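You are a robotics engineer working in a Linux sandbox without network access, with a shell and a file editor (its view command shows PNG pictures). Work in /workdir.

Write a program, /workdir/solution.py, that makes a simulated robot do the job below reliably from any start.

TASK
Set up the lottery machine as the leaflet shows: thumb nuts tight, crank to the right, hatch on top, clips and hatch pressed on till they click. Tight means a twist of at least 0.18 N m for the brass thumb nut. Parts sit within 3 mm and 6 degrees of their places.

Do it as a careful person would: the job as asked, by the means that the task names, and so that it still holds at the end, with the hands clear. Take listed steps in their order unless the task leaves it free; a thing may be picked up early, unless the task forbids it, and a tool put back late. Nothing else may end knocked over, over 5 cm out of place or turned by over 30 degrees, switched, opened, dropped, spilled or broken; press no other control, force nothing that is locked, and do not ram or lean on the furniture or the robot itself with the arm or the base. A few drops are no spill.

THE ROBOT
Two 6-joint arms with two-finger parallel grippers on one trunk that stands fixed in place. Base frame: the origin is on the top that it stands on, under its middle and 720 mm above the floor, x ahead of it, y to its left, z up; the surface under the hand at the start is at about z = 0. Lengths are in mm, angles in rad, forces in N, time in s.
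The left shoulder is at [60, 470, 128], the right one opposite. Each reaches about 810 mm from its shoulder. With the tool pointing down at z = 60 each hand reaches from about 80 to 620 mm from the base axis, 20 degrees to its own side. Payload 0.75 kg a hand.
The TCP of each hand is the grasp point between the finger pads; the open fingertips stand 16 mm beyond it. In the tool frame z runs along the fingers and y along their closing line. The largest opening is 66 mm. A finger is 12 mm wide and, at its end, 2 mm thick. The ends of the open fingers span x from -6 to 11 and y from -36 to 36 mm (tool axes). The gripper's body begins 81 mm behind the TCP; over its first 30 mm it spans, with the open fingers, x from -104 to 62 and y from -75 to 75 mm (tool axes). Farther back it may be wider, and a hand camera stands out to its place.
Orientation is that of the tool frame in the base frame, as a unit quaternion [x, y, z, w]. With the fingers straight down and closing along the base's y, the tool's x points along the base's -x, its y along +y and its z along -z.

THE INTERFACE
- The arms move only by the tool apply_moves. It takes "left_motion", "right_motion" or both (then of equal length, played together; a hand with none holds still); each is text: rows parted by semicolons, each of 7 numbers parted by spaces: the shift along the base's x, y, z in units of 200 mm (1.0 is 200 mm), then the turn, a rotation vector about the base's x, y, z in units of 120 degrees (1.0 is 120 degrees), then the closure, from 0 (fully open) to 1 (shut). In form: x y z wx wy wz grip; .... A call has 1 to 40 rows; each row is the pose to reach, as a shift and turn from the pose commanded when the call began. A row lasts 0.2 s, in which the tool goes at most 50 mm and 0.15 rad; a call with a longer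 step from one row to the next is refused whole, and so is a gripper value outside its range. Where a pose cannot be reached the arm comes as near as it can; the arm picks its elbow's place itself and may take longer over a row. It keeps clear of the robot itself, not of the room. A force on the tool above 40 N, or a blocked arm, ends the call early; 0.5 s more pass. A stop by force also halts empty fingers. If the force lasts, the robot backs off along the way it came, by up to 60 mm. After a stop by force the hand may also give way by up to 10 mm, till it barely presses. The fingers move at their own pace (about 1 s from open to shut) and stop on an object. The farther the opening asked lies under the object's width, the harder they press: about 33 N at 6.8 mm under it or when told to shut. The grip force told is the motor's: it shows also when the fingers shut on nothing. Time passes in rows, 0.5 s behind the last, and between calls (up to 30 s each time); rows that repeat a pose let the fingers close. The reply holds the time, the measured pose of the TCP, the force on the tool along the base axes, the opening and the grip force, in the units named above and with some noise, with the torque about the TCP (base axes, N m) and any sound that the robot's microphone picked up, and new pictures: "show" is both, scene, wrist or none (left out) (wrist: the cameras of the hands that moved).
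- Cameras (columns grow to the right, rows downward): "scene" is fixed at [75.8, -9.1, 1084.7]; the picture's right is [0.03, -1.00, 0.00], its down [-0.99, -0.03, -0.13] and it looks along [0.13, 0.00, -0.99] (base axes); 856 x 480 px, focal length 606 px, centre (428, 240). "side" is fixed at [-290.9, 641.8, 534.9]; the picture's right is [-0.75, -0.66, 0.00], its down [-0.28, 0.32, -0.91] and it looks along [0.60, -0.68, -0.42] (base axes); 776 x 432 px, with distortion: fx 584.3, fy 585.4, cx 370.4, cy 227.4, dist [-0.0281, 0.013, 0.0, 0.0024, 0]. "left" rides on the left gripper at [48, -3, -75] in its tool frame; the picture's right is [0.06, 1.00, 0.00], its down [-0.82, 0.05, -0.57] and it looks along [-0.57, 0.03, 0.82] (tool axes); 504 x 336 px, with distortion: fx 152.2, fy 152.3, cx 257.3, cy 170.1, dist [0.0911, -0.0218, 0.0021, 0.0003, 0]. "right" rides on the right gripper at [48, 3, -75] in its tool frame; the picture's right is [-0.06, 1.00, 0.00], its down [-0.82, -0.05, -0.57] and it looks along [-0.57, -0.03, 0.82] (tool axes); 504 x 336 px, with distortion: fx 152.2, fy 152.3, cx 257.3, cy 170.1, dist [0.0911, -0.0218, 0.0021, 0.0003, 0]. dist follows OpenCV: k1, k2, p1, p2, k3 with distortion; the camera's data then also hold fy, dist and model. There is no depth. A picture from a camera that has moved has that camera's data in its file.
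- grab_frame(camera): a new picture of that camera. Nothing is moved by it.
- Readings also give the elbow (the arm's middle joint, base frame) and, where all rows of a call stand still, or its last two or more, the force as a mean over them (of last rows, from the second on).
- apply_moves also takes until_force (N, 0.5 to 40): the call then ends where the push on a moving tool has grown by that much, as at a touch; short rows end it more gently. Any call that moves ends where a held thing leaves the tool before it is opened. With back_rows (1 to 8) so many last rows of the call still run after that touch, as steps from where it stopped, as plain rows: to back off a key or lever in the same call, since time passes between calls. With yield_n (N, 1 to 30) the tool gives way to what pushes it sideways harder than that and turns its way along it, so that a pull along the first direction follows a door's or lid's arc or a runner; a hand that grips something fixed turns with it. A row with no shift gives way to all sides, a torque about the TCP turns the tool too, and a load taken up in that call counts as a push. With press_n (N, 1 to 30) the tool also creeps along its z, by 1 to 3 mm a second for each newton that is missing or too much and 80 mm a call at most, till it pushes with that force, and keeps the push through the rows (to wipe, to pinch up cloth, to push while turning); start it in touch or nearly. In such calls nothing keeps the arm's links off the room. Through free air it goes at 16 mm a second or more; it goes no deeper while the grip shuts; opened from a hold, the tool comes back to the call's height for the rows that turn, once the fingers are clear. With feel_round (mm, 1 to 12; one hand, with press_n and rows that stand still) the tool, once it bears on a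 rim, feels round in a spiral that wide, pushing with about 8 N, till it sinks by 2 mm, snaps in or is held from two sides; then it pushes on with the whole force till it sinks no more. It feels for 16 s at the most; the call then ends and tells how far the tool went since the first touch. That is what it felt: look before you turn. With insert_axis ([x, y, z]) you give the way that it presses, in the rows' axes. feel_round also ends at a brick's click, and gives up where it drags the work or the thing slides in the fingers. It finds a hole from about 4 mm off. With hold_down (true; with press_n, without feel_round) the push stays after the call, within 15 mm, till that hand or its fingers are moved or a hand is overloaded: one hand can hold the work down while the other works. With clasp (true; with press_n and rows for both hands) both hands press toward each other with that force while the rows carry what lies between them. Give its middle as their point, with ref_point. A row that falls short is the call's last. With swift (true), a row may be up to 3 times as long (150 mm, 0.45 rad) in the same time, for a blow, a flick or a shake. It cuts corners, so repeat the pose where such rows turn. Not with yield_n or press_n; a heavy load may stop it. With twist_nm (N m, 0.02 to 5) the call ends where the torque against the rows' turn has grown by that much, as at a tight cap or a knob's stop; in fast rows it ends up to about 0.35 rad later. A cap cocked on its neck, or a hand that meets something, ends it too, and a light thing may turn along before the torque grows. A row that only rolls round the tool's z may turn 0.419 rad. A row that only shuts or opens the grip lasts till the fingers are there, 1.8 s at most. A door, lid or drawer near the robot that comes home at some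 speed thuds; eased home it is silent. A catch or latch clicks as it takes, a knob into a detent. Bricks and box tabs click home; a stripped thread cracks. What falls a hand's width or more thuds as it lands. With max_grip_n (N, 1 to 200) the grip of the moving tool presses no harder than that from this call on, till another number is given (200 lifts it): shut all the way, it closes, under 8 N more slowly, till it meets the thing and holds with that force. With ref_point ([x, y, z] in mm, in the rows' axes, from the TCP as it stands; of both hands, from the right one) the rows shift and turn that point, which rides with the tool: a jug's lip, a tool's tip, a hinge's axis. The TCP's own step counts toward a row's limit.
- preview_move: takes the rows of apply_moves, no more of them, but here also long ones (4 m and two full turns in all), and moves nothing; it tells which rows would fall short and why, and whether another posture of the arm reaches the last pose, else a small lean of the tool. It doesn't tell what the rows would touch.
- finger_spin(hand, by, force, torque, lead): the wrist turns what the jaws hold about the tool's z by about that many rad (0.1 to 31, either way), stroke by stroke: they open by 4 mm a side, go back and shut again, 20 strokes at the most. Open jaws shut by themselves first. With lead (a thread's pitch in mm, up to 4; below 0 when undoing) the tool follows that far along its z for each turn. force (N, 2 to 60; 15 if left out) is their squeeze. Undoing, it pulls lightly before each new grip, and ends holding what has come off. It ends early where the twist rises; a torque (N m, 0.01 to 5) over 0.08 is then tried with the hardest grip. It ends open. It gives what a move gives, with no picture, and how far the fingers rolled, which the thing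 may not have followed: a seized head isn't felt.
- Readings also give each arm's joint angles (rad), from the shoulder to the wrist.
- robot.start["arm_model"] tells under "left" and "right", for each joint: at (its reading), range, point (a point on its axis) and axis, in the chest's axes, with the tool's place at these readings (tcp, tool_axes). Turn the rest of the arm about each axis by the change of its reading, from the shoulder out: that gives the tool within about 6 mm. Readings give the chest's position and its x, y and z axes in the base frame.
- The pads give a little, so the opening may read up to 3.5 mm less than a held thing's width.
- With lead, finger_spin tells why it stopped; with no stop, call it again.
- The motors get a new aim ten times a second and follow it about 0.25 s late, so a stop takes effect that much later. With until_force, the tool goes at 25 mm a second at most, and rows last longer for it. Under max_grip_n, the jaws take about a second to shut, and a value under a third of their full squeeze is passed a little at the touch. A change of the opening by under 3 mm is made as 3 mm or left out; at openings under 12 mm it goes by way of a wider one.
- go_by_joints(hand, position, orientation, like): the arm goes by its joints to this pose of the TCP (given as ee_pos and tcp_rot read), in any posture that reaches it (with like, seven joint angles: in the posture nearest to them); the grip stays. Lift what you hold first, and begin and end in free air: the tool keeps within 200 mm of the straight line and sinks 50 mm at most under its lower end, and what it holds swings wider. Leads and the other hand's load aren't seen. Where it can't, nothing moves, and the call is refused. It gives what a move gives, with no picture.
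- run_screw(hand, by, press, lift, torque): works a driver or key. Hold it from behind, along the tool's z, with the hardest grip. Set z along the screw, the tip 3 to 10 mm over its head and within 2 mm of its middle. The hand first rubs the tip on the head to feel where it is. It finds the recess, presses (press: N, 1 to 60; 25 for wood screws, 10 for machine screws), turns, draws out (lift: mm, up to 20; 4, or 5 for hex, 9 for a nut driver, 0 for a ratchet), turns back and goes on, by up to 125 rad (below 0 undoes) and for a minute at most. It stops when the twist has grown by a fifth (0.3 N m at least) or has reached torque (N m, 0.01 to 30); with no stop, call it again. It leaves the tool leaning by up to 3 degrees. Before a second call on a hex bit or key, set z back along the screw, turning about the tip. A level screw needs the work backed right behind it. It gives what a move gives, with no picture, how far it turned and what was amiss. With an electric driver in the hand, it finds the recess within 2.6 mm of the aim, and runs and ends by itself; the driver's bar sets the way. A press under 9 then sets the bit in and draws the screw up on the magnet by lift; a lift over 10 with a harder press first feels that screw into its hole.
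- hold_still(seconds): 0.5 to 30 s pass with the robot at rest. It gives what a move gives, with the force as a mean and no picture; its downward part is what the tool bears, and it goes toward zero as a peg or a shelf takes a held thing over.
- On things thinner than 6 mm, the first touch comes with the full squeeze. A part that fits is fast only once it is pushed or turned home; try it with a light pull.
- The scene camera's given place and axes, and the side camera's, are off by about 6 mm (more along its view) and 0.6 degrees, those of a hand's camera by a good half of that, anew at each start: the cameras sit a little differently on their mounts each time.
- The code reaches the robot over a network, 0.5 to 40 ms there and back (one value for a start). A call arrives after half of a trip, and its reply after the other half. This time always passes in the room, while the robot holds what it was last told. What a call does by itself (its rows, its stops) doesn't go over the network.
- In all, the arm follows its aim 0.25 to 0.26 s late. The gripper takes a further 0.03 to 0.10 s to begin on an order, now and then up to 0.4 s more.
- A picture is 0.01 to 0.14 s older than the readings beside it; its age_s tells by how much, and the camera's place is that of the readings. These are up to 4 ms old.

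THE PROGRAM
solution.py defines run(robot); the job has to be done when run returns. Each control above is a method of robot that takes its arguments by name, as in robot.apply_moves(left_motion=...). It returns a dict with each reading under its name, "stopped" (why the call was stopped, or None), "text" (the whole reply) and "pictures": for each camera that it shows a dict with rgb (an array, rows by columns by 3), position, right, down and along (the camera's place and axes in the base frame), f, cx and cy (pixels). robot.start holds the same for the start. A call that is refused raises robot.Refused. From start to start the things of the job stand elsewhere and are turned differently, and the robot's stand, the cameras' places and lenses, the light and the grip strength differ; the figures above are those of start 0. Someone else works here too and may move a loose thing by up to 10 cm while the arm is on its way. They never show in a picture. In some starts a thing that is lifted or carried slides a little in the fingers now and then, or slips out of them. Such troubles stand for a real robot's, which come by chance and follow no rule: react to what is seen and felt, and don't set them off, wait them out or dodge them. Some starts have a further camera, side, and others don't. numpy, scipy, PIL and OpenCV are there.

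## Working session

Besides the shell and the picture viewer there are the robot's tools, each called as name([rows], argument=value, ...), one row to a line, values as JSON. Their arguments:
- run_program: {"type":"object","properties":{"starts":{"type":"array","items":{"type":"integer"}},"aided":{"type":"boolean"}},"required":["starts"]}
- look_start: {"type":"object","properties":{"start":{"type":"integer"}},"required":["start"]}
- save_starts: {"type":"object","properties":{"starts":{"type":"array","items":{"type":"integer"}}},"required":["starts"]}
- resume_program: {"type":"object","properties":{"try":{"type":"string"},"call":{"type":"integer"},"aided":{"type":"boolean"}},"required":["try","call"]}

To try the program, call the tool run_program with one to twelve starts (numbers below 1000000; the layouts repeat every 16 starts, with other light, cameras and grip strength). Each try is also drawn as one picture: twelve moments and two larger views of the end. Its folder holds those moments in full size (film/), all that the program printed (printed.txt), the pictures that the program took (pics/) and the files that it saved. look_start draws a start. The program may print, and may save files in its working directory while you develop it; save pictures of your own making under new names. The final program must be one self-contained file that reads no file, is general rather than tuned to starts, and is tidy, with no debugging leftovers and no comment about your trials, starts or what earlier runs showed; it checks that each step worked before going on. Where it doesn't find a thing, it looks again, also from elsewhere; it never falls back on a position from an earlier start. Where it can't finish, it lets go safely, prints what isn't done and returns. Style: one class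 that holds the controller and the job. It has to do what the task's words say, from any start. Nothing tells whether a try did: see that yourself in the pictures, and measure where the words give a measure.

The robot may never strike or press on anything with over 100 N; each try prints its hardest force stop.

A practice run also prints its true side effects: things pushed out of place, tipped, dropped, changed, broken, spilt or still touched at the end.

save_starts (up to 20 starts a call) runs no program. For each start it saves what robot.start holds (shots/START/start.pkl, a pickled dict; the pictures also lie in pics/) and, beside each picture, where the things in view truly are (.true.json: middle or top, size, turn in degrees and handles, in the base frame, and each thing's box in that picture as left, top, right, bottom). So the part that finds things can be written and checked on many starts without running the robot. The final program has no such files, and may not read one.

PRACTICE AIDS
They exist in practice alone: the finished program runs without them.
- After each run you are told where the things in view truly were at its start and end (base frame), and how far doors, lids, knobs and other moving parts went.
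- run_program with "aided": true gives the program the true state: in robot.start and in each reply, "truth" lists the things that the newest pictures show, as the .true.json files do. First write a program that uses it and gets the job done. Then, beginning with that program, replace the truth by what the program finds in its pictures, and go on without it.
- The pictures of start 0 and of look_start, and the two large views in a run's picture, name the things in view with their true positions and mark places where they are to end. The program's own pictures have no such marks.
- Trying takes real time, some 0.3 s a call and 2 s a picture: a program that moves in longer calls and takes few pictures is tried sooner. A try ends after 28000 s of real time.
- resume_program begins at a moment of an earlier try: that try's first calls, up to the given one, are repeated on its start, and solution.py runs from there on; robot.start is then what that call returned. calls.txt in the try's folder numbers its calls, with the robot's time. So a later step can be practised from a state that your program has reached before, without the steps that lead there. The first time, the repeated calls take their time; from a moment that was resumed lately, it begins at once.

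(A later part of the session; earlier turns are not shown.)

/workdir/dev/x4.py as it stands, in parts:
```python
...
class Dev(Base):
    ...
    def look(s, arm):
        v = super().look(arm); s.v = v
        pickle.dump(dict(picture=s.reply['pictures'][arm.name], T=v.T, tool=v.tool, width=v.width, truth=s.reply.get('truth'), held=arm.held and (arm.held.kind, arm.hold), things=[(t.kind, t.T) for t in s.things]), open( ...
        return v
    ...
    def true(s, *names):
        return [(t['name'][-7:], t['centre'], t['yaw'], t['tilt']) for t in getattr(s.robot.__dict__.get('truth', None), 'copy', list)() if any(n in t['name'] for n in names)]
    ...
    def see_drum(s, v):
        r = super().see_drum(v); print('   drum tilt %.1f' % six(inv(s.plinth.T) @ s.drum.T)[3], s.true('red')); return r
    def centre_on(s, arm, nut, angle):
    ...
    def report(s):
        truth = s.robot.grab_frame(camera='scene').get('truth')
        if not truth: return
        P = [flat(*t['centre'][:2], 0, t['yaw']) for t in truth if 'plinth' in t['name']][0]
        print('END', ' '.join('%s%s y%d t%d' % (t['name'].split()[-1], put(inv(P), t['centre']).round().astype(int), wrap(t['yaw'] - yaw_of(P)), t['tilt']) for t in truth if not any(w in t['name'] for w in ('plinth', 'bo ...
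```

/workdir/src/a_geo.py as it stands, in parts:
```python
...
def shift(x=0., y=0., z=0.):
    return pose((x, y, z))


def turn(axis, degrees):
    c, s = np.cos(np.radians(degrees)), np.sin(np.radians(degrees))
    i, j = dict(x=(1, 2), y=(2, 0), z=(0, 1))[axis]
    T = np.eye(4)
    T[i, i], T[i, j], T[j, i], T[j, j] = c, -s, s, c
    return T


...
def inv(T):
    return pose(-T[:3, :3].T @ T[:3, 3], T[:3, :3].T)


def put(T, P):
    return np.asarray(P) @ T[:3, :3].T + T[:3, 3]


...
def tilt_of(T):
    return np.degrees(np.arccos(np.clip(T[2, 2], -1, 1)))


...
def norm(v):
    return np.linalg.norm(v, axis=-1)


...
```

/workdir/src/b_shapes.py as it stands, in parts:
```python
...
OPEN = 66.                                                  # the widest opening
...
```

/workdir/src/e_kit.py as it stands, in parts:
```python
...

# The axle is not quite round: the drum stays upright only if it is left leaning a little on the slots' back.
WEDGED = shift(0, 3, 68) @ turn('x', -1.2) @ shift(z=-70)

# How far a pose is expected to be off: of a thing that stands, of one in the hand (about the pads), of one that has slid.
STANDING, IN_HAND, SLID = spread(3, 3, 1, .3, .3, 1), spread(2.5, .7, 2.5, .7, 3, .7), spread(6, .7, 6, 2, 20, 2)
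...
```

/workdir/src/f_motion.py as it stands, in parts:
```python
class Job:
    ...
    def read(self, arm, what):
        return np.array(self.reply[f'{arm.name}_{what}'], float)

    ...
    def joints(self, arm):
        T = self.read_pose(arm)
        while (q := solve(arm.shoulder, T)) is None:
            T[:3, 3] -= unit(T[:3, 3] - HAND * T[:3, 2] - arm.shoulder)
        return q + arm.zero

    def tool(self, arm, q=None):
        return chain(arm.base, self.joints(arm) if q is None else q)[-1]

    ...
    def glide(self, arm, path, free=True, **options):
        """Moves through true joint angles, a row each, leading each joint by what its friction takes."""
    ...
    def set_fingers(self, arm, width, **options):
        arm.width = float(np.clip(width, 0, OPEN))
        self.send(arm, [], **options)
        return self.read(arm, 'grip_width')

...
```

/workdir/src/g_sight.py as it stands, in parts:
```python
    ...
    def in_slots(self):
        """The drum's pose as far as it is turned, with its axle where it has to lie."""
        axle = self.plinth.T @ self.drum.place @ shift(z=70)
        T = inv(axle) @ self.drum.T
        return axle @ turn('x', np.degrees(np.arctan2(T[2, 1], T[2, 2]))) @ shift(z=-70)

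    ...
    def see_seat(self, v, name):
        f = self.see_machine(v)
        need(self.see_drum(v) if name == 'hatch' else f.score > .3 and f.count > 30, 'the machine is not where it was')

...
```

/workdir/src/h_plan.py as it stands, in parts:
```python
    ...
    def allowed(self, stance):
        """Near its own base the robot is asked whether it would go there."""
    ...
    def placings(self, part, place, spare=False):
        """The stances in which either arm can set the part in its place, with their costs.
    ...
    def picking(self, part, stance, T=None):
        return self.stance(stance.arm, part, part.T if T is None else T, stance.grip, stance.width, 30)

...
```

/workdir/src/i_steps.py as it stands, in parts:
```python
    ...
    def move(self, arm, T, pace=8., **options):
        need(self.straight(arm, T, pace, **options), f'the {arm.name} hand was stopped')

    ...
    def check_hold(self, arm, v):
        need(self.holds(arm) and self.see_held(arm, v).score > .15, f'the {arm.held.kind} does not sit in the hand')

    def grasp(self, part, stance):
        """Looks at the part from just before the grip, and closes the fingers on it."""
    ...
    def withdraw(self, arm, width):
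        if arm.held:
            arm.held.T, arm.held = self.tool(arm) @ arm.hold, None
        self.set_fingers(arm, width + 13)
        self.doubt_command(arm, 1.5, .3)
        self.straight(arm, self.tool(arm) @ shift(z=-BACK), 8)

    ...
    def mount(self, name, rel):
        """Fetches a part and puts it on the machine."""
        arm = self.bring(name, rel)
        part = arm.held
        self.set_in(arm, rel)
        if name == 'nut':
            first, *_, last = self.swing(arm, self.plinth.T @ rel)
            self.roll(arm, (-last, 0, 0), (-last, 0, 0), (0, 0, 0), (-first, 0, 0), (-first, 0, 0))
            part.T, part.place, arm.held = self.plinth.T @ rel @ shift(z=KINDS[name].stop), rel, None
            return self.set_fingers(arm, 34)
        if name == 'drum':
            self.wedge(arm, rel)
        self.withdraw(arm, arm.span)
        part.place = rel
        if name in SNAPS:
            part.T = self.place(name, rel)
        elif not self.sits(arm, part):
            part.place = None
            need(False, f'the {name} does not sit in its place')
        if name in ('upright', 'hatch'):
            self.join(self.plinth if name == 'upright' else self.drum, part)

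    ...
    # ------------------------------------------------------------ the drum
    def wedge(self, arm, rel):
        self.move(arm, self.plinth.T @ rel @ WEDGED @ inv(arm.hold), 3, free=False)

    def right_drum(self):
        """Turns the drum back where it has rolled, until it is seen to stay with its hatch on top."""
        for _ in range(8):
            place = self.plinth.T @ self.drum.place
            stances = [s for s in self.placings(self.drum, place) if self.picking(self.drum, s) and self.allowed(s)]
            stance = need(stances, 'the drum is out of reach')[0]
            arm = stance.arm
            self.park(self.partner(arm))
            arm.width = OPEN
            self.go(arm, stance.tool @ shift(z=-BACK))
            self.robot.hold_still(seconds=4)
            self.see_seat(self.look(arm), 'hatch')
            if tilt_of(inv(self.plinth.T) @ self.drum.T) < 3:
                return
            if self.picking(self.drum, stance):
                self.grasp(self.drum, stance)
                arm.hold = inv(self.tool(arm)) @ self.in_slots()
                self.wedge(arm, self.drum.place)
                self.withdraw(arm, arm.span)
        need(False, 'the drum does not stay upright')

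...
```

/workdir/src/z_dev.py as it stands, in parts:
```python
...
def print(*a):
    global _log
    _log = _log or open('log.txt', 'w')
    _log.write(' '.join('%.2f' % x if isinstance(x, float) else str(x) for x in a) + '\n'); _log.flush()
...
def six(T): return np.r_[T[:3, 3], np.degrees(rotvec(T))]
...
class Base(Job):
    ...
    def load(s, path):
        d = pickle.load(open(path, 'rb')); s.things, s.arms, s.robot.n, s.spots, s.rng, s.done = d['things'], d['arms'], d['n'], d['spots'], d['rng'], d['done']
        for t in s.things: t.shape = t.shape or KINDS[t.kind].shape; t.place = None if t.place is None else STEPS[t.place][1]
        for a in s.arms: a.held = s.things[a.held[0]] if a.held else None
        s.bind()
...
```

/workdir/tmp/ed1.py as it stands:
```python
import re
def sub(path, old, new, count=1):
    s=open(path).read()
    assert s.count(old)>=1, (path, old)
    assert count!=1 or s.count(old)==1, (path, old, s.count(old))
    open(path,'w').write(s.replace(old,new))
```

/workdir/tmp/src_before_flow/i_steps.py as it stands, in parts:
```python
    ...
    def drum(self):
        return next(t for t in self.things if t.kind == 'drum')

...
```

View /workdir/tmp/m.png

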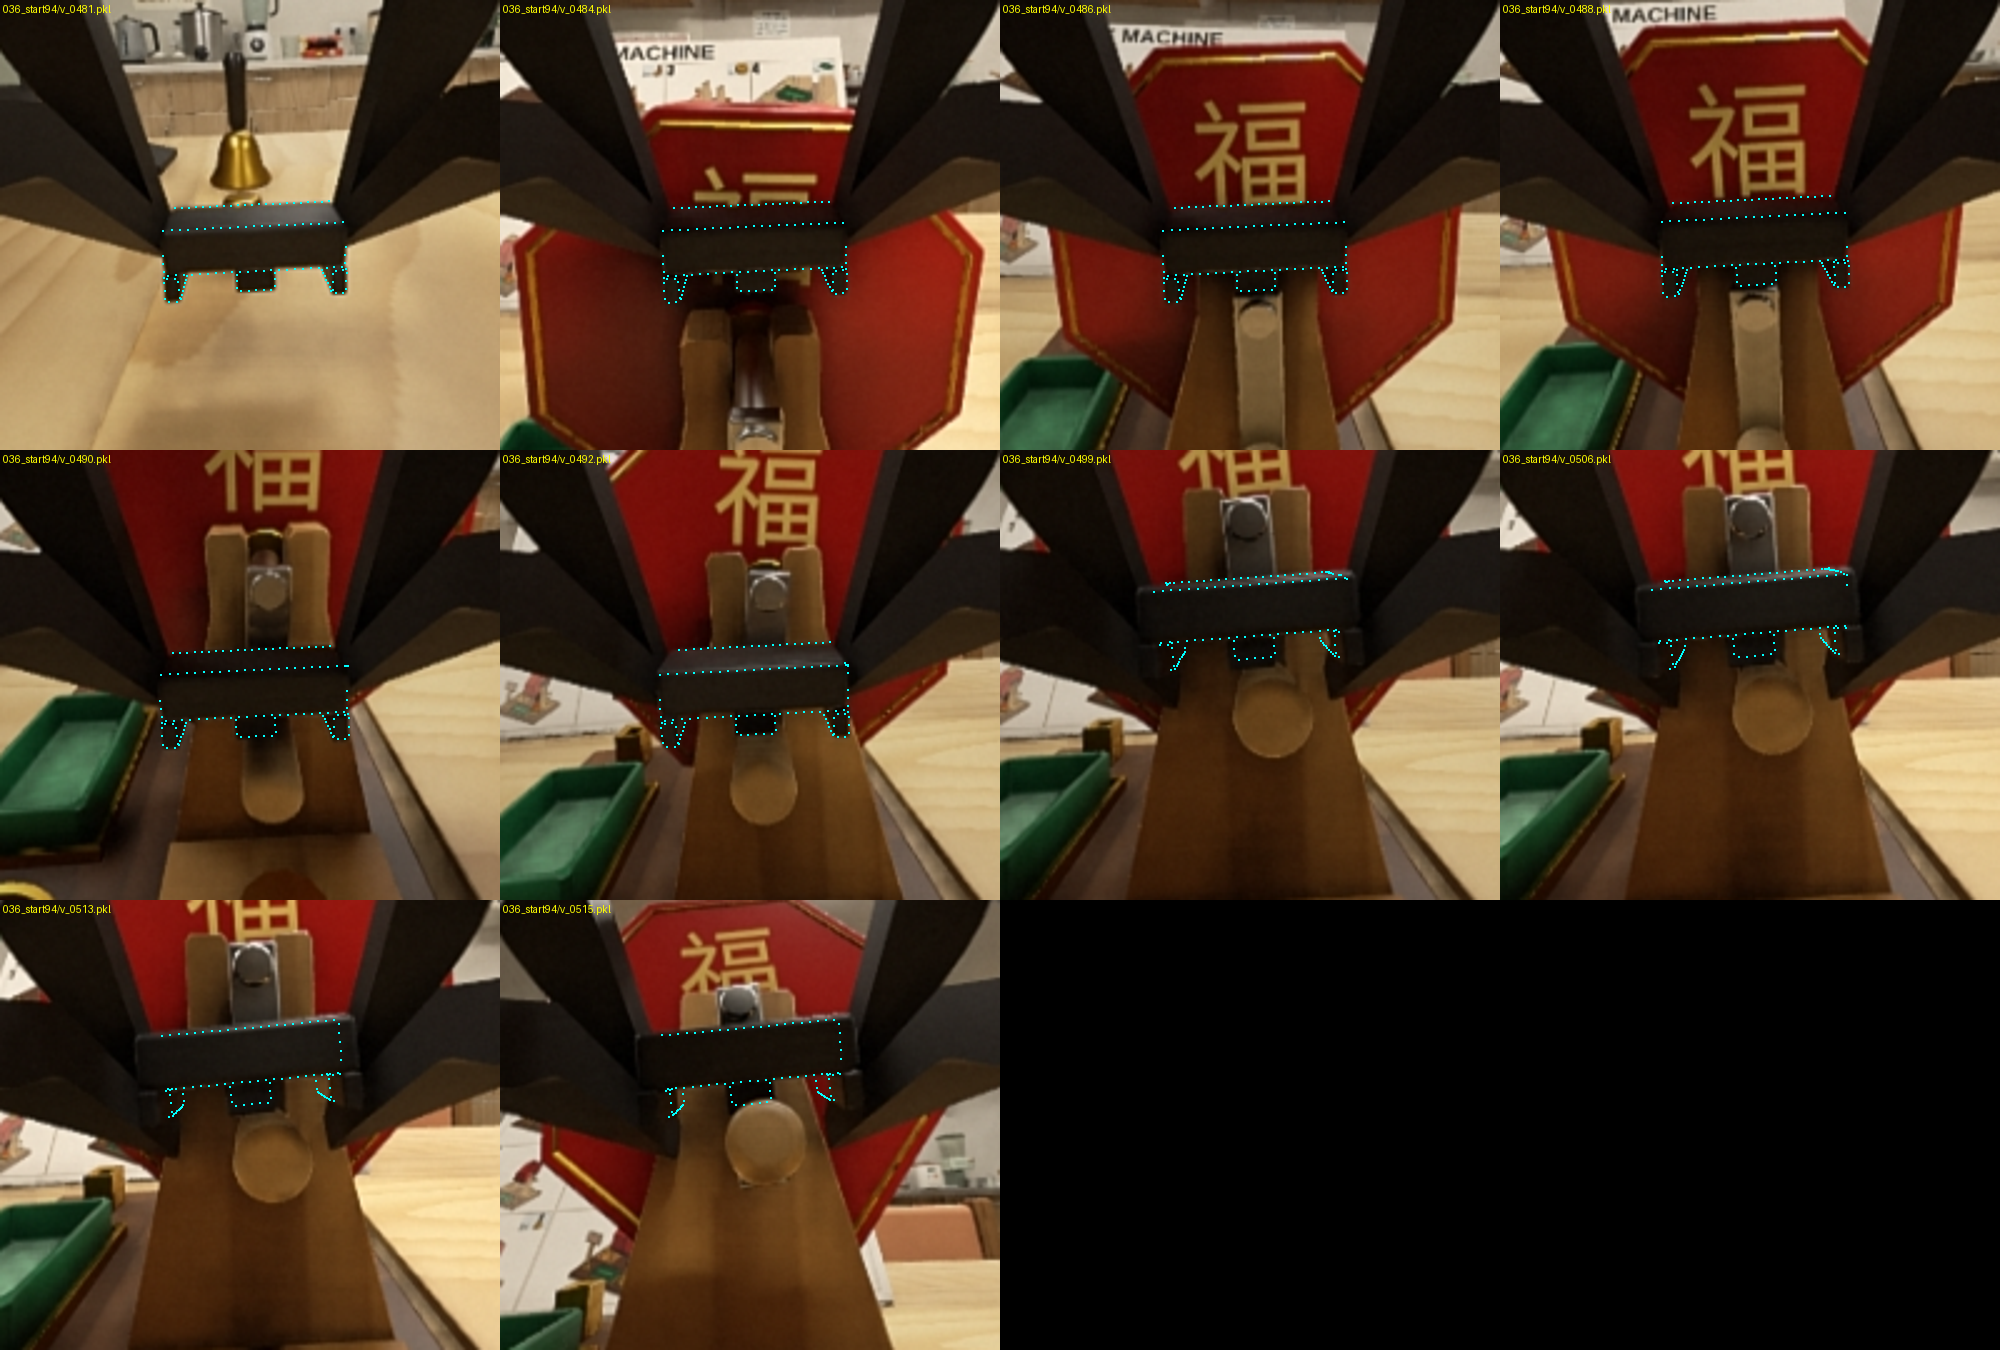

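```bash
cd /workdir; grep -n '^==\|drum tilt\|END' runs/036_start80/log.txt | tail -40 | cut -c1-260; cat > dev/w1.py <<'EOF'
def run(robot):
    global WEDGED
    s = Dev(robot); s.load('/workdir/runs/036_start80/state_643.pkl')
    place = s.plinth.T @ s.drum.place
    stance = [t for t in s.placings(s.drum, place) if s.picking(s.drum, t) and s.allowed(t)][0]; arm = stance.arm
    for dy, tilt in ((3, -1.2), (3, 0), (3, .8), (0, 0), (-3, 0), (3, 1.6)):
        WEDGED = shift(0, dy, 68) @ turn('x', tilt) @ shift(z=-70)
        print('WEDGE', dy, tilt)
        s.grasp(s.drum, stance)
        arm.hold = inv(s.tool(arm)) @ s.in_slots()
        s.wedge(arm, s.drum.place)
        print('   held at', six(inv(s.plinth.T @ s.drum.place @ shift(z=70)) @ s.tool(arm) @ arm.hold @ shift(z=70)).round(1))
        s.withdraw(arm, arm.span)
        for wait in (0, 5, 20, 30, 30):
            if wait: s.robot.hold_still(seconds=wait)
            s.see_seat(s.look(arm), 'hatch')
            print('   AT', s.reply['time_s'], six(inv(s.plinth.T @ s.drum.place @ shift(z=70)) @ s.drum.T @ shift(z=70)).round(1), 'hatch', put(inv(s.plinth.T) @ s.drum.T, (0, 0, 140)).round(1), s.true('hatch'))
    s.report()
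EOF
./mk dev/x4.py dev/w1.py
```

```text
16:== survey done at call 38, t=142.3, cpu=52
33:== upright done at call 63, t=205.7, cpu=70
48:== upright done at call 86, t=254.7, cpu=81
172:== nut done at call 232, t=513.3, cpu=85
265:== nut done at call 351, t=750.8, cpu=92
278:== dish done at call 371, t=786.4, cpu=98
292:   drum tilt -11.2 [('ry drum', [331.0, -83.0, 134.0], -93.0, 11)]
294:== drum done at call 404, t=853.2, cpu=104
297:   drum tilt -10.9 [('ry drum', [331.0, -83.0, 134.0], -93.0, 11)]
300:   drum tilt -10.3 [('ry drum', [331.0, -83.0, 134.0], -93.0, 11)]
303:   drum tilt -1.7 [('ry drum', [331.0, -83.0, 134.0], -93.0, 2)]
304:== drum done at call 420, t=902.0, cpu=109
317:== clip done at call 446, t=957.5, cpu=117
332:== clip done at call 482, t=1024.7, cpu=125
335:   drum tilt -7.8 [('ry drum', [331.0, -83.0, 134.0], -93.0, 8)]
338:   drum tilt -7.8 [('ry drum', [331.0, -83.0, 134.0], -93.0, 8)]
341:   drum tilt -4.6 [('ry drum', [331.0, -83.0, 134.0], -93.0, 5)]
344:   drum tilt -4.8 [('ry drum', [331.0, -83.0, 134.0], -93.0, 5)]
347:   drum tilt -1.8 [('ry drum', [331.0, -83.0, 134.0], -93.0, 2)]
348:== drum done at call 508, t=1089.3, cpu=135
355:   drum tilt -1.0 [('ry drum', [331.0, -83.0, 134.0], -93.0, 2)]
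359:   drum tilt -1.2 [('ry drum', [331.0, -83.0, 134.0], -93.0, 2)]
363:   drum tilt -1.0 [('ry drum', [331.0, -83.0, 134.0], -93.0, 2)]
367:   drum tilt -1.0 [('ry drum', [331.0, -83.0, 134.0], -93.0, 2)]
373:== hatch done at call 550, t=1157.1, cpu=141
376:   drum tilt 1.4 [('ry drum', [330.0, -83.0, 134.0], -93.0, 1)]
377:== drum done at call 554, t=1179.9, cpu=144
394:== sign done at call 587, t=1240.5, cpu=152
407:== bell done at call 614, t=1292.5, cpu=155
410:   drum tilt 3.5 [('ry drum', [330.0, -83.0, 134.0], -93.0, 4)]
413:   drum tilt 4.2 [('ry drum', [330.0, -83.0, 134.0], -93.0, 4)]
416:   drum tilt -6.4 [('ry drum', [331.0, -83.0, 134.0], -93.0, 7)]
419:   drum tilt -6.1 [('ry drum', [331.0, -83.0, 134.0], -93.0, 7)]
422:   drum tilt -1.6 [('ry drum', [331.0, -83.0, 134.0], -93.0, 2)]
423:== drum done at call 642, t=1369.0, cpu=165
424:== hands done at call 643, t=1377.2, cpu=165
425:END upright[-67  42  84] y-180 t0 upright[68 41 84] y0 t0 drum[ 21  41 134] y0 t2 dish[ -1 -58  33] y0 t0 sign[-89 -53  92] y0 t0 bell[ 86 -55  69] y-71 t0 nut[-85  41  38] y-33 t0 clip[-39  41 150] y179 t0 nut[87 40 38] y91 t0 clip[ 40  41 150] y179 t0 ha
```

resume_program(try="036_start80", call=643, aided=true)

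```text
start 80: the program ran to its end; ended at 2031 s after 111 calls; force stops 0; side effects: none; picture: runs/037_start80/film.png
truly, at the start (base frame, mm): lottery plinth middle [291.0, -60.0, 23.0], turned -93.0 degrees; drum upright middle [380.0, 138.0, 71.0], turned 90.0 degrees; drum upright middle [380.0, -278.0, 71.0], turned -90.0 degrees; red lottery drum middle [362.0, 299.0, 78.0], turned -90.0 degrees; green ball dish middle [253.0, -286.0, 19.0], turned -85.0 degrees; prize sign middle [385.0, -400.0, 78.0], turned -90.0 degrees; brass hand bell middle [186.0, 322.0, 51.0], turned 81.0 degrees; brass thumb nut middle [245.0, 120.0, 17.0], turned -90.0 degrees; black axle clip middle [245.0, 180.0, 18.0], turned -90.0 degrees; brass thumb nut middle [185.0, -253.0, 17.0], turned -35.0 degrees; black axle clip middle [200.0, -385.0, 18.0], turned -90.0 degrees; gold drum hatch middle [240.0, 250.0, 22.0], turned -90.0 degrees; large lottery parts board middle [320.0, 255.0, 4.0], turned -90.0 degrees; lottery machine leaflet middle [571.0, -92.0, 133.0], turned -94.0 degrees; small lottery parts board middle [295.0, -325.0, 15.0], turned -90.0 degrees
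truly, at the end (base frame, mm): lottery plinth middle [291.0, -60.0, 23.0], turned -93.0 degrees; drum upright middle [336.0, 5.0, 84.0], turned 87.0 degrees; drum upright middle [328.0, -130.0, 84.0], turned -93.0 degrees; red lottery drum middle [330.0, -84.0, 134.0], turned -93.0 degrees; green ball dish middle [233.0, -56.0, 33.0], turned -93.0 degrees; prize sign middle [243.0, 32.0, 92.0], turned -93.0 degrees; brass hand bell middle [232.0, -143.0, 69.0], turned -164.0 degrees; brass thumb nut middle [336.0, 23.0, 38.0], turned -126.0 degrees; black axle clip middle [334.0, -23.0, 150.0], turned 86.0 degrees; brass thumb nut middle [326.0, -149.0, 38.0], turned -2.0 degrees; black axle clip middle [330.0, -102.0, 150.0], turned 86.0 degrees; gold drum hatch middle [316.0, -62.0, 208.0], turned 63.0 degrees; lottery machine leaflet middle [571.0, -92.0, 133.0], turned -94.0 degrees; small lottery parts board middle [295.0, -325.0, 15.0], turned -90.0 degrees; large lottery parts board middle [320.0, 255.0, 4.0], turned -90.0 degrees
```

```bash
cd /workdir; grep 'WEDGE\|held at\|  AT' runs/037_start80/log.txt | cut -c1-200; grep -n "def drum_shape" -A22 src/b_shapes.py; grep -n "def upright_shape" -A18 src/b_shapes.py;  grep -n "def clip_shape" -A12 src/b_shapes.py
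```

```text
WEDGE 3 -1.20
   held at [-0.2  0.5 -0.4 -1.4  0.   0. ]
   AT 1401.10 [ 0.4  1.1  0.1 -2.4  0.   0.1] hatch [  0.4  44.1 204. ] [('m hatch', [336.0, -62.0, 210.0], 63.0, 3)]
   AT 1407.40 [ 0.3  1.   0.1 -2.4  0.1  0.1] hatch [  0.4  43.9 204. ] [('m hatch', [336.0, -62.0, 210.0], 63.0, 3)]
   AT 1428.70 [ 0.3  1.1  0.  -2.6  0.   0.1] hatch [  0.3  44.3 204. ] [('m hatch', [336.0, -62.0, 210.0], 63.0, 3)]
   AT 1460.00 [ 0.4  1.2  0.  -2.6  0.1  0.1] hatch [  0.4  44.4 204. ] [('m hatch', [336.0, -62.0, 210.0], 63.0, 3)]
   AT 1491.20 [ 0.3  1.2  0.1 -2.6  0.   0.1] hatch [  0.3  44.4 204. ] [('m hatch', [336.0, -62.0, 210.0], 63.0, 3)]
WEDGE 3 0
   held at [-0.3  0.1 -0.1 -0.2  0.2  0.2]
   AT 1506.40 [  0.1   1.   -0.4 -11.9   0.3   0.2] hatch [  0.4  55.5 202.1] [('m hatch', [349.0, -63.0, 208.0], 63.0, 12)]
   AT 1512.90 [  0.2   1.   -0.4 -12.    0.2   0.2] hatch [  0.4  55.6 202.1] [('m hatch', [349.0, -63.0, 208.0], 63.0, 12)]
   AT 1534.20 [  0.3   1.1  -0.3 -11.9   0.3   0.2] hatch [  0.6  55.5 202.2] [('m hatch', [349.0, -63.0, 208.0], 63.0, 12)]
   AT 1565.50 [  0.3   1.1  -0.4 -11.9   0.3   0.2] hatch [  0.6  55.5 202.2] [('m hatch', [349.0, -63.0, 208.0], 63.0, 12)]
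   AT 1596.80 [  0.3   1.1  -0.4 -11.9   0.2   0.2] hatch [  0.5  55.5 202.2] [('m hatch', [349.0, -63.0, 208.0], 63.0, 12)]
WEDGE 3 0.80
   held at [-1.1  0.1 -0.2  0.7  0.   0.1]
   AT 1614.80 [ 0.4  0.5 -0.7 16.9  0.1  0.2] hatch [  0.5  20.2 200.3] [('m hatch', [308.0, -60.0, 207.0], 64.0, 18)]
   AT 1621.20 [ 0.4  0.3 -0.5 16.9  0.1  0.2] hatch [  0.5  19.9 200.4] [('m hatch', [308.0, -60.0, 207.0], 64.0, 18)]
   AT 1642.50 [ 0.6  0.3 -0.4 16.8  0.1  0.1] hatch [  0.8  20.  200.6] [('m hatch', [308.0, -60.0, 207.0], 64.0, 18)]
   AT 1673.80 [ 0.6  0.3 -0.5 16.9  0.1  0.2] hatch [  0.7  20.  200.5] [('m hatch', [308.0, -60.0, 207.0], 64.0, 18)]
   AT 1705.10 [ 0.5  0.4 -0.5 16.9  0.1  0.2] hatch [  0.6  20.  200.5] [('m hatch', [308.0, -60.0, 207.0], 64.0, 18)]
WEDGE 0 0
   held at [ 0.3  0.7 -0.6  0.2  0.  -0.1]
   AT 1725.70 [ 1.   0.1 -0.3 11.1  0.2  0.1] hatch [  1.3  26.7 202.4] [('m hatch', [316.0, -62.0, 208.0], 63.0, 12)]
   AT 1732.20 [ 1.   0.2 -0.3 11.1  0.2  0. ] hatch [  1.2  26.7 202.4] [('m hatch', [316.0, -62.0, 208.0], 63.0, 12)]
   AT 1753.50 [ 0.9  0.3 -0.3 11.1  0.2  0.1] hatch [  1.1  26.8 202.3] [('m hatch', [316.0, -62.0, 208.0], 63.0, 12)]
   AT 1784.80 [ 0.9  0.3 -0.4 11.   0.2  0. ] hatch [  1.2  26.8 202.4] [('m hatch', [316.0, -62.0, 208.0], 63.0, 12)]
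   AT 1816.10 [ 1.   0.3 -0.3 11.1  0.2  0. ] hatch [  1.3  26.8 202.4] [('m hatch', [316.0, -62.0, 208.0], 63.0, 12)]
WEDGE -3 0
   held at [ 0.4  0.3 -0.1  0.4  0.2 -0. ]
   AT 1835.90 [ 1.8 -0.2  0.1  0.3  0.3 -0. ] hatch [  2.2  39.4 204.1] [('m hatch', [331.0, -63.0, 210.0], 62.0, 0)]
   AT 1842.20 [ 2.2 -0.1  0.   0.3  0.4 -0.1] hatch [  2.7  39.5 204. ] [('m hatch', [331.0, -63.0, 210.0], 62.0, 0)]
   AT 1863.50 [ 1.8 -0.2  0.1  0.3  0.4  0. ] hatch [  2.3  39.4 204.1] [('m hatch', [331.0, -63.0, 210.0], 62.0, 0)]
   AT 1894.80 [ 1.9  0.3  0.   0.4  0.3 -0.1] hatch [  2.4  39.7 204. ] [('m hatch', [331.0, -63.0, 210.0], 62.0, 0)]
   AT 1926.10 [ 2.1  0.3  0.   0.5  0.3 -0.1] hatch [  2.5  39.8 204. ] [('m hatch', [331.0, -63.0, 210.0], 62.0, 0)]
WEDGE 3 1.60
   held at [-0.2  0.7  0.1  1.4  0.2  0.3]
   AT 1940.90 [ 1.8  0.1 -0.5 11.5  0.1  0.1] hatch [  2.   26.1 202.1] [('m hatch', [316.0, -62.0, 208.0], 63.0, 12)]
   AT 1947.40 [ 1.6  0.  -0.4 11.5  0.1  0.1] hatch [  1.8  26.  202.2] [('m hatch', [316.0, -62.0, 208.0], 63.0, 12)]
   AT 1968.70 [ 1.4  0.1 -0.3 11.5  0.1  0.1] hatch [  1.5  26.2 202.3] [('m hatch', [316.0, -62.0, 208.0], 63.0, 12)]
   AT 2000.00 [ 1.3 -0.1 -0.3 11.5  0.2  0. ] hatch [  1.5  26.  202.3] [('m hatch', [316.0, -62.0, 208.0], 63.0, 12)]
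   AT 2031.20 [ 1.2 -0.1 -0.3 11.4  0.2  0. ] hatch [  1.5  26.1 202.3] [('m hatch', [316.0, -62.0, 208.0], 63.0, 12)]
47:def drum_shape():
48-    s = new_shape(4, 'red')
49-    axis = shift(z=70) @ ON_EDGE
50-    add_prism(s, ngon(70 / np.cos(np.pi / 8), 8, np.pi / 8), -26, 26, .8, axis)
51-    s.step, s.colour = 2.5, None
52-    add_circle(s, 16, 140, (0, 1), (0, 1))
53-    add_cone(s, 4.9, -52, 4.9, 64, T=axis)
54-    add_cone(s, 11, -31, 11, 31, T=axis)
55-    add_prism(s, rect(-6, 6, -47.5, 6), 60.8, 64, T=axis)
56-    add_cone(s, 6.9, 64, 6.9, 93.5, 1, shift(z=-41.6) @ axis)
57-    return finish(s)
58-
59-
60-def dish_shape():
61-    s = new_shape(3, 'green')
62-    add_prism(s, rect(-43, 43, -26, 26), 0, 22, 3, solid=False)
63-    add_prism(s, rect(-39.4, 39.4, -22.4, 22.4)[::-1], 21.9, 22, solid=False, ends=(0, 1))
64-    add_solid(s, rect(-43, 43, -26, 26), 0, 4)
65-    for side in (-1, 1):
66-        add_solid(s, rect(-43, 43, side * 22.4, side * 26), 0, 22)
67-        add_solid(s, rect(side * 39.4, side * 43, -26, 26), 0, 22)
68-    return finish(s)
69-
30:def upright_shape():
31-    s = new_shape(3, 'beech')
32-    half = [(38, 0), (38, 7.8), (17.7, 100), (17.7, 125), (6.2, 125), (6.2, 107)]
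33-    add_prism(s, half + [(-y, z) for y, z in half[::-1]], -35, -21.2, T=ON_EDGE, solid=False)
34-    s.edges = [e for e in s.edges if e[0] < -21.3 or e[2] > 7.8]
35-    for piece in (half[:3] + [(-y, z) for y, z in half[:3]], rect(-17.7, 17.7, 95, 107),
36-                  rect(6.2, 17.7, 100, 125), rect(-17.7, -6.2, 100, 125)):
37-        add_solid(s, piece, -35, -21.2, ON_EDGE)
38-    n = len(s.edges)
39-    add_prism(s, rect(-21.2, 35, -40, 40), 0, 7.8)
40-    s.edges[n:] = [e for e in s.edges[n:] if e[0] > -21.1]
41-    add_edge(s, (-21.2, -40, 7.8), (-21.2, 40, 7.8), (0, 0, 1), (1, 0, 0))
42-    for y in (-28, 0, 28):
43-        add_circle(s, 3.3, 7.8, (0, 1), (0, 1), T=shift(18, y))
44-    return finish(s)
45-
46-
47-def drum_shape():
48-    s = new_shape(4, 'red')
87:def clip_shape():
88-    s = new_shape(2, 'black')
89-    add_prism(s, rect(-9, 9, -22.5, 22.5), 6.3, 19.1, 2.3)
90-    for y in (-22.4, 18.8):
91-        add_prism(s, rect(-8.8, 8.8, y, y + 3.6), 0, 6.3, .3)
92-    add_prism(s, rect(-6.8, 6.8, -4.8, 4.8), .8, 6.3, ends=(1, 0))
93-    return finish(s)
94-
95-
96-def hatch_shape():
97-    s = new_shape(2.5, 'brass')
98-    add_cone(s, 14, 0, 14, 7.3, ends=(1, 0))
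99-    add_cone(s, 21, 7.3, 21, 11.2, 1)
```

```bash
cd /workdir; cat > dev/w1.py <<'EOF'
def run(robot):
    s = Dev(robot); s.load('/workdir/runs/036_start80/state_643.pkl')
    place = s.plinth.T @ s.drum.place
    stance = [t for t in s.placings(s.drum, place) if s.picking(s.drum, t) and s.allowed(t)][0]; arm = stance.arm
    def rel(T): return six(inv(s.plinth.T @ s.drum.place @ shift(z=70)) @ T @ shift(z=70)).round(1)
    for rep in range(3):
      for side, push, down, tilt in ((1, 6, 1, .6), (-1, 6, 1, .6), (1, 4, 0, .6), (-1, 4, 0, .6), (1, 8, 0, .6), (-1, 8, 0, .6)):
        s.grasp(s.drum, stance)
        v = s.look(arm); s.see_seat(v, 'hatch'); arm.hold = inv(s.tool(arm)) @ s.drum.T
        axle = s.plinth.T @ s.drum.place @ shift(z=70); x = rel(s.drum.T)[0]
        s.move(arm, axle @ shift(x, 0, 0) @ turn('x', -side * tilt) @ shift(z=-70) @ inv(arm.hold), 4, free=False)
        s.move(arm, axle @ shift(x, side * push, -down) @ turn('x', -side * tilt) @ shift(z=-70) @ inv(arm.hold), 3, free=False)
        a = rel(s.tool(arm) @ arm.hold); F = (s.plinth.T[:3, :3].T @ s.read(arm, 'contact_force')).round()
        s.glide(arm, [s.joints(arm)], free=False)
        b = rel(s.tool(arm) @ arm.hold)
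        s.see_seat(s.look(arm), 'hatch'); c = rel(s.drum.T)
        s.withdraw(arm, arm.span)
        s.robot.hold_still(seconds=5)
        s.see_seat(s.look(arm), 'hatch')
        print('WEDGE', side, push, down, 'pushed', a[:4], F, 'relaxed', b[:4], 'seen', c[:4], 'END', rel(s.drum.T)[:4], s.true('hatch', 'plinth'))
    s.report()
EOF
./mk dev/x4.py dev/w1.py
```

```text
(no output)
```

resume_program(try="036_start80", call=643, aided=true)

```text
start 80: the program ran to its end; ended at 1823 s after 273 calls; force stops 0; side effects: none; picture: runs/038_start80/film.png
truly, at the start (base frame, mm): lottery plinth middle [291.0, -60.0, 23.0], turned -93.0 degrees; drum upright middle [380.0, 138.0, 71.0], turned 90.0 degrees; drum upright middle [380.0, -278.0, 71.0], turned -90.0 degrees; red lottery drum middle [362.0, 299.0, 78.0], turned -90.0 degrees; green ball dish middle [253.0, -286.0, 19.0], turned -85.0 degrees; prize sign middle [385.0, -400.0, 78.0], turned -90.0 degrees; brass hand bell middle [186.0, 322.0, 51.0], turned 81.0 degrees; brass thumb nut middle [245.0, 120.0, 17.0], turned -90.0 degrees; black axle clip middle [245.0, 180.0, 18.0], turned -90.0 degrees; brass thumb nut middle [185.0, -253.0, 17.0], turned -35.0 degrees; black axle clip middle [200.0, -385.0, 18.0], turned -90.0 degrees; gold drum hatch middle [240.0, 250.0, 22.0], turned -90.0 degrees; large lottery parts board middle [320.0, 255.0, 4.0], turned -90.0 degrees; lottery machine leaflet middle [571.0, -92.0, 133.0], turned -94.0 degrees; small lottery parts board middle [295.0, -325.0, 15.0], turned -90.0 degrees
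truly, at the end (base frame, mm): lottery plinth middle [291.0, -60.0, 23.0], turned -93.0 degrees; drum upright middle [336.0, 5.0, 84.0], turned 87.0 degrees; drum upright middle [328.0, -130.0, 84.0], turned -93.0 degrees; red lottery drum middle [330.0, -84.0, 134.0], turned -94.0 degrees; green ball dish middle [233.0, -56.0, 33.0], turned -93.0 degrees; prize sign middle [243.0, 32.0, 92.0], turned -93.0 degrees; brass hand bell middle [232.0, -143.0, 69.0], turned -164.0 degrees; brass thumb nut middle [336.0, 23.0, 38.0], turned -126.0 degrees; black axle clip middle [334.0, -23.0, 150.0], turned 86.0 degrees; brass thumb nut middle [326.0, -149.0, 38.0], turned -1.0 degrees; black axle clip middle [330.0, -102.0, 150.0], turned 86.0 degrees; gold drum hatch middle [329.0, -63.0, 210.0], turned 62.0 degrees; lottery machine leaflet middle [571.0, -92.0, 133.0], turned -94.0 degrees; small lottery parts board middle [295.0, -325.0, 15.0], turned -90.0 degrees; large lottery parts board middle [320.0, 255.0, 4.0], turned -90.0 degrees
```

```bash
cd /workdir; grep 'WEDGE' runs/038_start80/log.txt | sed "s/\[('.*plinth'//; s/  */ /g" | cut -c1-230
```

```text
WEDGE 1 6 1 pushed [ 0.2 0.8 0.1 -0.8] [12. -8. -1.] relaxed [ 0.3 0.9 0.2 -0.8] seen [ 0.4 0.8 -0.1 -0.9] END [-0. 1.3 0.1 -0.7] , [291.0, -60.0, 23.0], -93.0, 0), ('m hatch', [334.0, -62.0, 210.0], 63.0, 1)]
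WEDGE -1 6 1 pushed [ 1.6 -0.9 -0. 1. ] [0. 2. 1.] relaxed [ 1.6 -0.8 -0.1 1. ] seen [ 1.6 -0.4 -0.6 1.5] END [ 1.4 0.1 -0.1 2.1] , [291.0, -60.0, 23.0], -93.0, 0), ('m hatch', [329.0, -63.0, 210.0], 62.0, 2)]
WEDGE 1 4 0 pushed [ 1.2 0.7 0.1 -0.9] [11. -6. -3.] relaxed [ 1.2 0.7 0.1 -0.9] seen [ 0.7 0.4 -0.1 -1.2] END [ 0.5 1.2 -0.3 -11.1] , [291.0, -60.0, 23.0], -93.0, 0), ('m hatch', [348.0, -63.0, 208.0], 63.0, 11)]
WEDGE -1 4 0 pushed [-0. 0.1 0.1 1. ] [-11. 7. 3.] relaxed [-0. -0. 0.1 1. ] seen [ 0.3 0.1 -0.5 0.9] END [-0.3 -0. 0.2 1.4] , [291.0, -60.0, 23.0], -93.0, 0), ('m hatch', [330.0, -62.0, 210.0], 62.0, 1)]
WEDGE 1 8 0 pushed [ 0.4 0.8 -0.1 -1.2] [12. -8. -2.] relaxed [ 0.6 0.8 -0. -1.2] seen [ 0.3 0.8 0.1 -1.1] END [ 0.1 1.1 -0.1 -1.1] , [291.0, -60.0, 23.0], -93.0, 0), ('m hatch', [334.0, -62.0, 210.0], 63.0, 1)]
WEDGE -1 8 0 pushed [ 1.8 0.4 -0.4 1.2] [-11. 7. 4.] relaxed [ 1.7 0.4 -0.5 1.2] seen [ 1.6 0.2 -0.7 1.2] END [0.9 0.4 0. 1.6] , [291.0, -60.0, 23.0], -93.0, 0), ('m hatch', [330.0, -63.0, 210.0], 62.0, 2)]
WEDGE 1 6 1 pushed [ 1.5 0.9 -0.4 -1.1] [ 7. -5. -0.] relaxed [ 1.5 0.9 -0.4 -1.1] seen [ 1.1 0.9 -0.2 -0.9] END [ 1. 1. -0. -0.9] , [291.0, -60.0, 23.0], -93.0, 0), ('m hatch', [334.0, -63.0, 210.0], 63.0, 1)]
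WEDGE -1 6 1 pushed [2.1 0.5 0.4 1.3] [-7. 5. 2.] relaxed [2. 0.4 0.3 1.2] seen [ 1.7 -0. -0.4 1. ] END [1.6 0.2 0.1 1.6] , [291.0, -60.0, 23.0], -93.0, 0), ('m hatch', [330.0, -63.0, 210.0], 62.0, 1)]
WEDGE 1 4 0 pushed [ 1. 0.5 -0.2 -0.8] [10. -6. -1.] relaxed [ 0.4 0.7 -0.4 -0.8] seen [ 0.2 0.9 -0.2 -0.6] END [ 0.5 1. 0.1 -0.3] , [291.0, -60.0, 23.0], -93.0, 0), ('m hatch', [333.0, -62.0, 210.0], 62.0, 1)]
WEDGE -1 4 0 pushed [ 1. -0. 0. 0.9] [-5. 3. 1.] relaxed [0.9 0.1 0. 0.9] seen [ 1.2 0.1 -0.3 0.9] END [ 0.4 0.6 -0. 1.4] , [291.0, -60.0, 23.0], -93.0, 0), ('m hatch', [329.0, -62.0, 210.0], 62.0, 2)]
WEDGE 1 8 0 pushed [ 0.5 1.4 -0.2 -1.2] [12. -9. -3.] relaxed [ 0.5 1.3 -0.1 -1.2] seen [ 0.4 0.8 0.2 -1.2] END [ 0.2 1.3 -0. -1. ] , [291.0, -60.0, 23.0], -93.0, 0), ('m hatch', [334.0, -62.0, 210.0], 62.0, 1)]
WEDGE -1 8 0 pushed [ 0.4 -0. -0.3 1.3] [-10. 7. 5.] relaxed [ 0.3 0.1 -0.3 1.4] seen [ 0.6 -0.1 -0.5 1.5] END [0. 0.1 0.1 2.2] , [291.0, -60.0, 23.0], -93.0, 0), ('m hatch', [329.0, -62.0, 210.0], 62.0, 2)]
WEDGE 1 6 1 pushed [-0. 0.8 -0.4 -0.9] [-1. -1. 3.] relaxed [-0. 0.9 -0.3 -0.9] seen [ 0.3 0.8 -0.2 -0.9] END [ 0.2 1.3 0.1 -0.7] , [291.0, -60.0, 23.0], -93.0, 0), ('m hatch', [334.0, -62.0, 210.0], 63.0, 1)]
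WEDGE -1 6 1 pushed [ 0.7 -0.2 -0.1 1.2] [-11. 8. 5.] relaxed [ 0.8 -0.3 -0.1 1.2] seen [ 0.9 -0.2 -0.5 1.1] END [ 1. -0.1 0.1 1.6] , [291.0, -60.0, 23.0], -93.0, 0), ('m hatch', [330.0, -62.0, 210.0], 62.0, 1)]
WEDGE 1 4 0 pushed [ 1.2 0.7 -0.3 -0.9] [10. -6. -3.] relaxed [ 1.4 0.7 -0.2 -0.9] seen [ 1.1 0.7 -0.2 -0.8] END [ 1.3 1.1 0. -0.7] , [291.0, -60.0, 23.0], -93.0, 0), ('m hatch', [334.0, -63.0, 210.0], 62.0, 1)]
WEDGE -1 4 0 pushed [ 1.4 -0.4 0. 0.8] [-11. 7. 4.] relaxed [ 1.3 -0.4 0.1 0.8] seen [ 1.5 0.1 -0.5 0.5] END [ 0.9 0.4 -0. 1.5] , [291.0, -60.0, 23.0], -93.0, 0), ('m hatch', [329.0, -63.0, 210.0], 62.0, 2)]
WEDGE 1 8 0 pushed [ 1.2 1.3 -0.5 -1. ] [12. -9. -3.] relaxed [ 1.3 1.3 -0.5 -1. ] seen [ 1.3 0.8 -0. -1.1] END [ 1. 1.3 0. -1.1] , [291.0, -60.0, 23.0], -93.0, 0), ('m hatch', [334.0, -63.0, 210.0], 63.0, 1)]
WEDGE -1 8 0 pushed [1.8 0. 0. 1.2] [-12. 8. 3.] relaxed [ 1.6 -0.1 0. 1.2] seen [ 1.9 0. -0.5 1.2] END [ 0.8 -0.1 0.2 1.8] , [291.0, -60.0, 23.0], -93.0, 0), ('m hatch', [329.0, -63.0, 210.0], 62.0, 2)]
```

```bash
cd /workdir/tmp; cat > e.py <<'EOF'
from ed1 import sub
sub('../src/e_kit.py', """# The axle is not quite round: the drum stays upright only if it is left leaning a little on the slots' back.
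WEDGED = shift(0, 3, 68) @ turn('x', -1.2) @ shift(z=-70)

""", "")
p='../src/i_steps.py'
sub(p, """        if name == 'drum':
            self.wedge(arm, rel)
""", """        if name == 'drum':
            self.wedge(arm, rel, 1)
""")
sub(p, """    def wedge(self, arm, rel):
        self.move(arm, self.plinth.T @ rel @ WEDGED @ inv(arm.hold), 3, free=False)
""", """    def wedge(self, arm, rel, side):
        \"\"\"The axle is not quite round: the drum stays upright only if it is left leaning a little on a wall of its slots.\"\"\"
        v = self.look(arm)
        self.check_hold(arm, v)
        self.see_seat(v, 'drum')
        for push in (0, 7):
            drum = self.plinth.T @ rel @ shift(0, side * push, 69) @ turn('x', -.3 * side) @ shift(z=-70)
            self.move(arm, drum @ inv(arm.hold), 3, free=False)
        self.glide(arm, [self.joints(arm)], free=False)
""")
sub(p, """        for _ in range(8):
            place = self.plinth.T @ self.drum.place
""", """        for attempt in range(8):
            place = self.plinth.T @ self.drum.place
""")
sub(p, """            if tilt_of(inv(self.plinth.T) @ self.drum.T) < 3:
                return
""", """            if norm(put(self.drum.T - self.plinth.T @ self.drum.place, (0, 0, 146))) < 2.5 + .3 * attempt:
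                return
""")
sub(p, """                self.wedge(arm, self.drum.place)
""", """                self.wedge(arm, self.drum.place, (-1) ** attempt)
""")
EOF
python3 e.py; cd ..; sed -i "s/print('   drum tilt %.1f' % six(inv(s.plinth.T) @ s.drum.T)\[3\], s.true('red'))/print('   drum tilt %.1f' % six(inv(s.plinth.T) @ s.drum.T)[3], (put(inv(s.plinth.T) @ s.drum.T, (0, 0, 146)) - (0, 40, 210)).round(1), s.true('red'))/" dev/x4.py; grep -c "0, 0, 146" dev/x4.py; grep -n "def need\|WEDGED" src/*.py; grep -n "^TOP" src/*.py; ls runs | tail -20; grep '^==' runs/036_start87/log.txt runs/036_start89/log.txt
```

```text
1
src/e_kit.py:86:def need(condition, trouble):
src/b_shapes.py:4:TOP = 22.                                                   # the plinth's upper face
033_start92
033_start93
033_start94
033_start95
034_start87
035_start87
036_start80
036_start83
036_start84
036_start86
036_start87
036_start89
036_start90
036_start91
036_start92
036_start93
036_start94
036_start95
037_start80
038_start80
runs/036_start87/log.txt:== survey done at call 37, t=121.0, cpu=33
runs/036_start87/log.txt:== upright done at call 64, t=171.3, cpu=40
runs/036_start87/log.txt:== upright done at call 88, t=217.6, cpu=46
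runs/036_start87/log.txt:== nut done at call 225, t=470.0, cpu=52
runs/036_start87/log.txt:== nut done at call 368, t=744.1, cpu=60
runs/036_start87/log.txt:== dish done at call 393, t=789.1, cpu=68
runs/036_start87/log.txt:== drum done at call 420, t=847.8, cpu=79
runs/036_start87/log.txt:== drum done at call 436, t=885.7, cpu=82
runs/036_start87/log.txt:== clip done at call 466, t=943.8, cpu=91
runs/036_start87/log.txt:== clip done at call 493, t=999.2, cpu=101
runs/036_start87/log.txt:== drum done at call 510, t=1042.9, cpu=106
runs/036_start87/log.txt:== hatch done at call 532, t=1085.3, cpu=112
runs/036_start87/log.txt:== drum done at call 536, t=1104.1, cpu=115
runs/036_start87/log.txt:== sign done at call 563, t=1166.1, cpu=129
runs/036_start87/log.txt:== bell done at call 590, t=1224.9, cpu=134
runs/036_start87/log.txt:== drum done at call 605, t=1265.5, cpu=139
runs/036_start87/log.txt:== hands done at call 607, t=1273.5, cpu=139
runs/036_start89/log.txt:== survey done at call 37, t=123.5, cpu=31
runs/036_start89/log.txt:== upright done at call 61, t=193.2, cpu=44
runs/036_start89/log.txt:== upright done at call 81, t=251.4, cpu=49
runs/036_start89/log.txt:== nut done at call 229, t=536.0, cpu=53
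runs/036_start89/log.txt:== nut done at call 381, t=817.7, cpu=59
runs/036_start89/log.txt:== dish done at call 402, t=853.7, cpu=64
runs/036_start89/log.txt:== drum done at call 451, t=950.8, cpu=72
runs/036_start89/log.txt:== drum done at call 455, t=966.1, cpu=74
runs/036_start89/log.txt:== clip done at call 480, t=1017.8, cpu=79
runs/036_start89/log.txt:== clip done at call 506, t=1067.0, cpu=82
runs/036_start89/log.txt:== drum done at call 520, t=1107.5, cpu=88
runs/036_start89/log.txt:== hatch done at call 543, t=1152.2, cpu=91
runs/036_start89/log.txt:== drum done at call 561, t=1201.9, cpu=97
runs/036_start89/log.txt:== sign done at call 591, t=1257.9, cpu=103
runs/036_start89/log.txt:== bell done at call 628, t=1321.4, cpu=106
runs/036_start89/log.txt:== drum done at call 645, t=1371.7, cpu=112
runs/036_start89/log.txt:== hands done at call 646, t=1379.2, cpu=112
```

```bash
cd /workdir; cat > dev/inj.py <<'EOF'
class Dropper(Dev):
    """Lets go of some parts in mid carry, to exercise the recovery."""
    due = ()
    def pick_drops(s, n, seed=None):
        s.dice = np.random.default_rng(int(abs(s.robot.start['left_ee_pos'][0]) * 1000) if seed is None else seed)
        s.due = list(s.dice.choice(['upright', 'nut', 'dish', 'drum', 'clip', 'hatch', 'sign', 'bell'], n, replace=False))
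        print('DUE', s.due)
    def glide(s, arm, path, free=True, **o):
        if arm.held and arm.held.kind in s.due and arm.held.place is None and len(path) > 3 and free and s.dice.random() < .45:
            s.due.remove(arm.held.kind)
            super().glide(arm, path[:s.dice.integers(2, len(path))], free, **o)
            print('  DROP', arm.held.kind, s.robot.n, six(s.tool(arm) @ arm.hold).round())
            s.set_fingers(arm, min(OPEN, arm.span + 7)); s.set_fingers(arm, 0)
            return False
        return super().glide(arm, path, free, **o)
EOF
cat > dev/r3.py <<'EOF'
def run(robot):
    s = Dropper(robot); s.pick_drops(3); s.run(); s.report()
EOF
cat > dev/w1.py <<'EOF'
def run(robot):
    s = Dropper(robot); s.load('/workdir/runs/036_start80/state_643.pkl')
    s.right_drum(); s.report()
EOF
./mk dev/x4.py dev/inj.py dev/w1.py; cat dev/sm
```

```text
#!/bin/bash
# sm NNN : summary of a batch
for r in /workdir/runs/$1_*; do echo "## ${r##*_} steps $(grep -c '^==.*done' $r/log.txt) $(grep '^==' $r/log.txt | tail -1 | sed -E 's/.* at //') felt $(grep -c FELT $r/log.txt) via $(grep -c STOPOVER $r/log.txt) $(grep -h Error $r/printed.txt | tail -1)"
grep -E '^[a-z]+: |^Not done|stopped|thud|pop|crack|SITS NOT|pressed False' $r/log.txt | cut -c1-100 | sed -E 's/ the / /g; s/Fz.*//; s/\[\(.*//' | uniq -c | sed -E 's/ +/ /g' | head -${2:-8} | tr '\n' '|'; echo; done
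```

resume_program(try="036_start80", call=643, aided=true)

```text
start 80: the program ran to its end; ended at 1419 s after 18 calls; force stops 0; side effects: none; picture: runs/039_start80/film.png
truly, at the start (base frame, mm): lottery plinth middle [291.0, -60.0, 23.0], turned -93.0 degrees; drum upright middle [380.0, 138.0, 71.0], turned 90.0 degrees; drum upright middle [380.0, -278.0, 71.0], turned -90.0 degrees; red lottery drum middle [362.0, 299.0, 78.0], turned -90.0 degrees; green ball dish middle [253.0, -286.0, 19.0], turned -85.0 degrees; prize sign middle [385.0, -400.0, 78.0], turned -90.0 degrees; brass hand bell middle [186.0, 322.0, 51.0], turned 81.0 degrees; brass thumb nut middle [245.0, 120.0, 17.0], turned -90.0 degrees; black axle clip middle [245.0, 180.0, 18.0], turned -90.0 degrees; brass thumb nut middle [185.0, -253.0, 17.0], turned -35.0 degrees; black axle clip middle [200.0, -385.0, 18.0], turned -90.0 degrees; gold drum hatch middle [240.0, 250.0, 22.0], turned -90.0 degrees; large lottery parts board middle [320.0, 255.0, 4.0], turned -90.0 degrees; lottery machine leaflet middle [571.0, -92.0, 133.0], turned -94.0 degrees; small lottery parts board middle [295.0, -325.0, 15.0], turned -90.0 degrees
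truly, at the end (base frame, mm): lottery plinth middle [291.0, -60.0, 23.0], turned -93.0 degrees; drum upright middle [336.0, 5.0, 84.0], turned 87.0 degrees; drum upright middle [328.0, -130.0, 84.0], turned -93.0 degrees; red lottery drum middle [331.0, -83.0, 134.0], turned -93.0 degrees; green ball dish middle [233.0, -56.0, 33.0], turned -93.0 degrees; prize sign middle [243.0, 32.0, 92.0], turned -93.0 degrees; brass hand bell middle [232.0, -143.0, 69.0], turned -164.0 degrees; brass thumb nut middle [336.0, 23.0, 38.0], turned -126.0 degrees; black axle clip middle [334.0, -23.0, 150.0], turned 86.0 degrees; brass thumb nut middle [326.0, -149.0, 38.0], turned -2.0 degrees; black axle clip middle [330.0, -102.0, 150.0], turned 86.0 degrees; gold drum hatch middle [334.0, -62.0, 210.0], turned 63.0 degrees; lottery machine leaflet middle [571.0, -92.0, 133.0], turned -94.0 degrees; small lottery parts board middle [295.0, -325.0, 15.0], turned -90.0 degrees; large lottery parts board middle [320.0, 255.0, 4.0], turned -90.0 degrees
```

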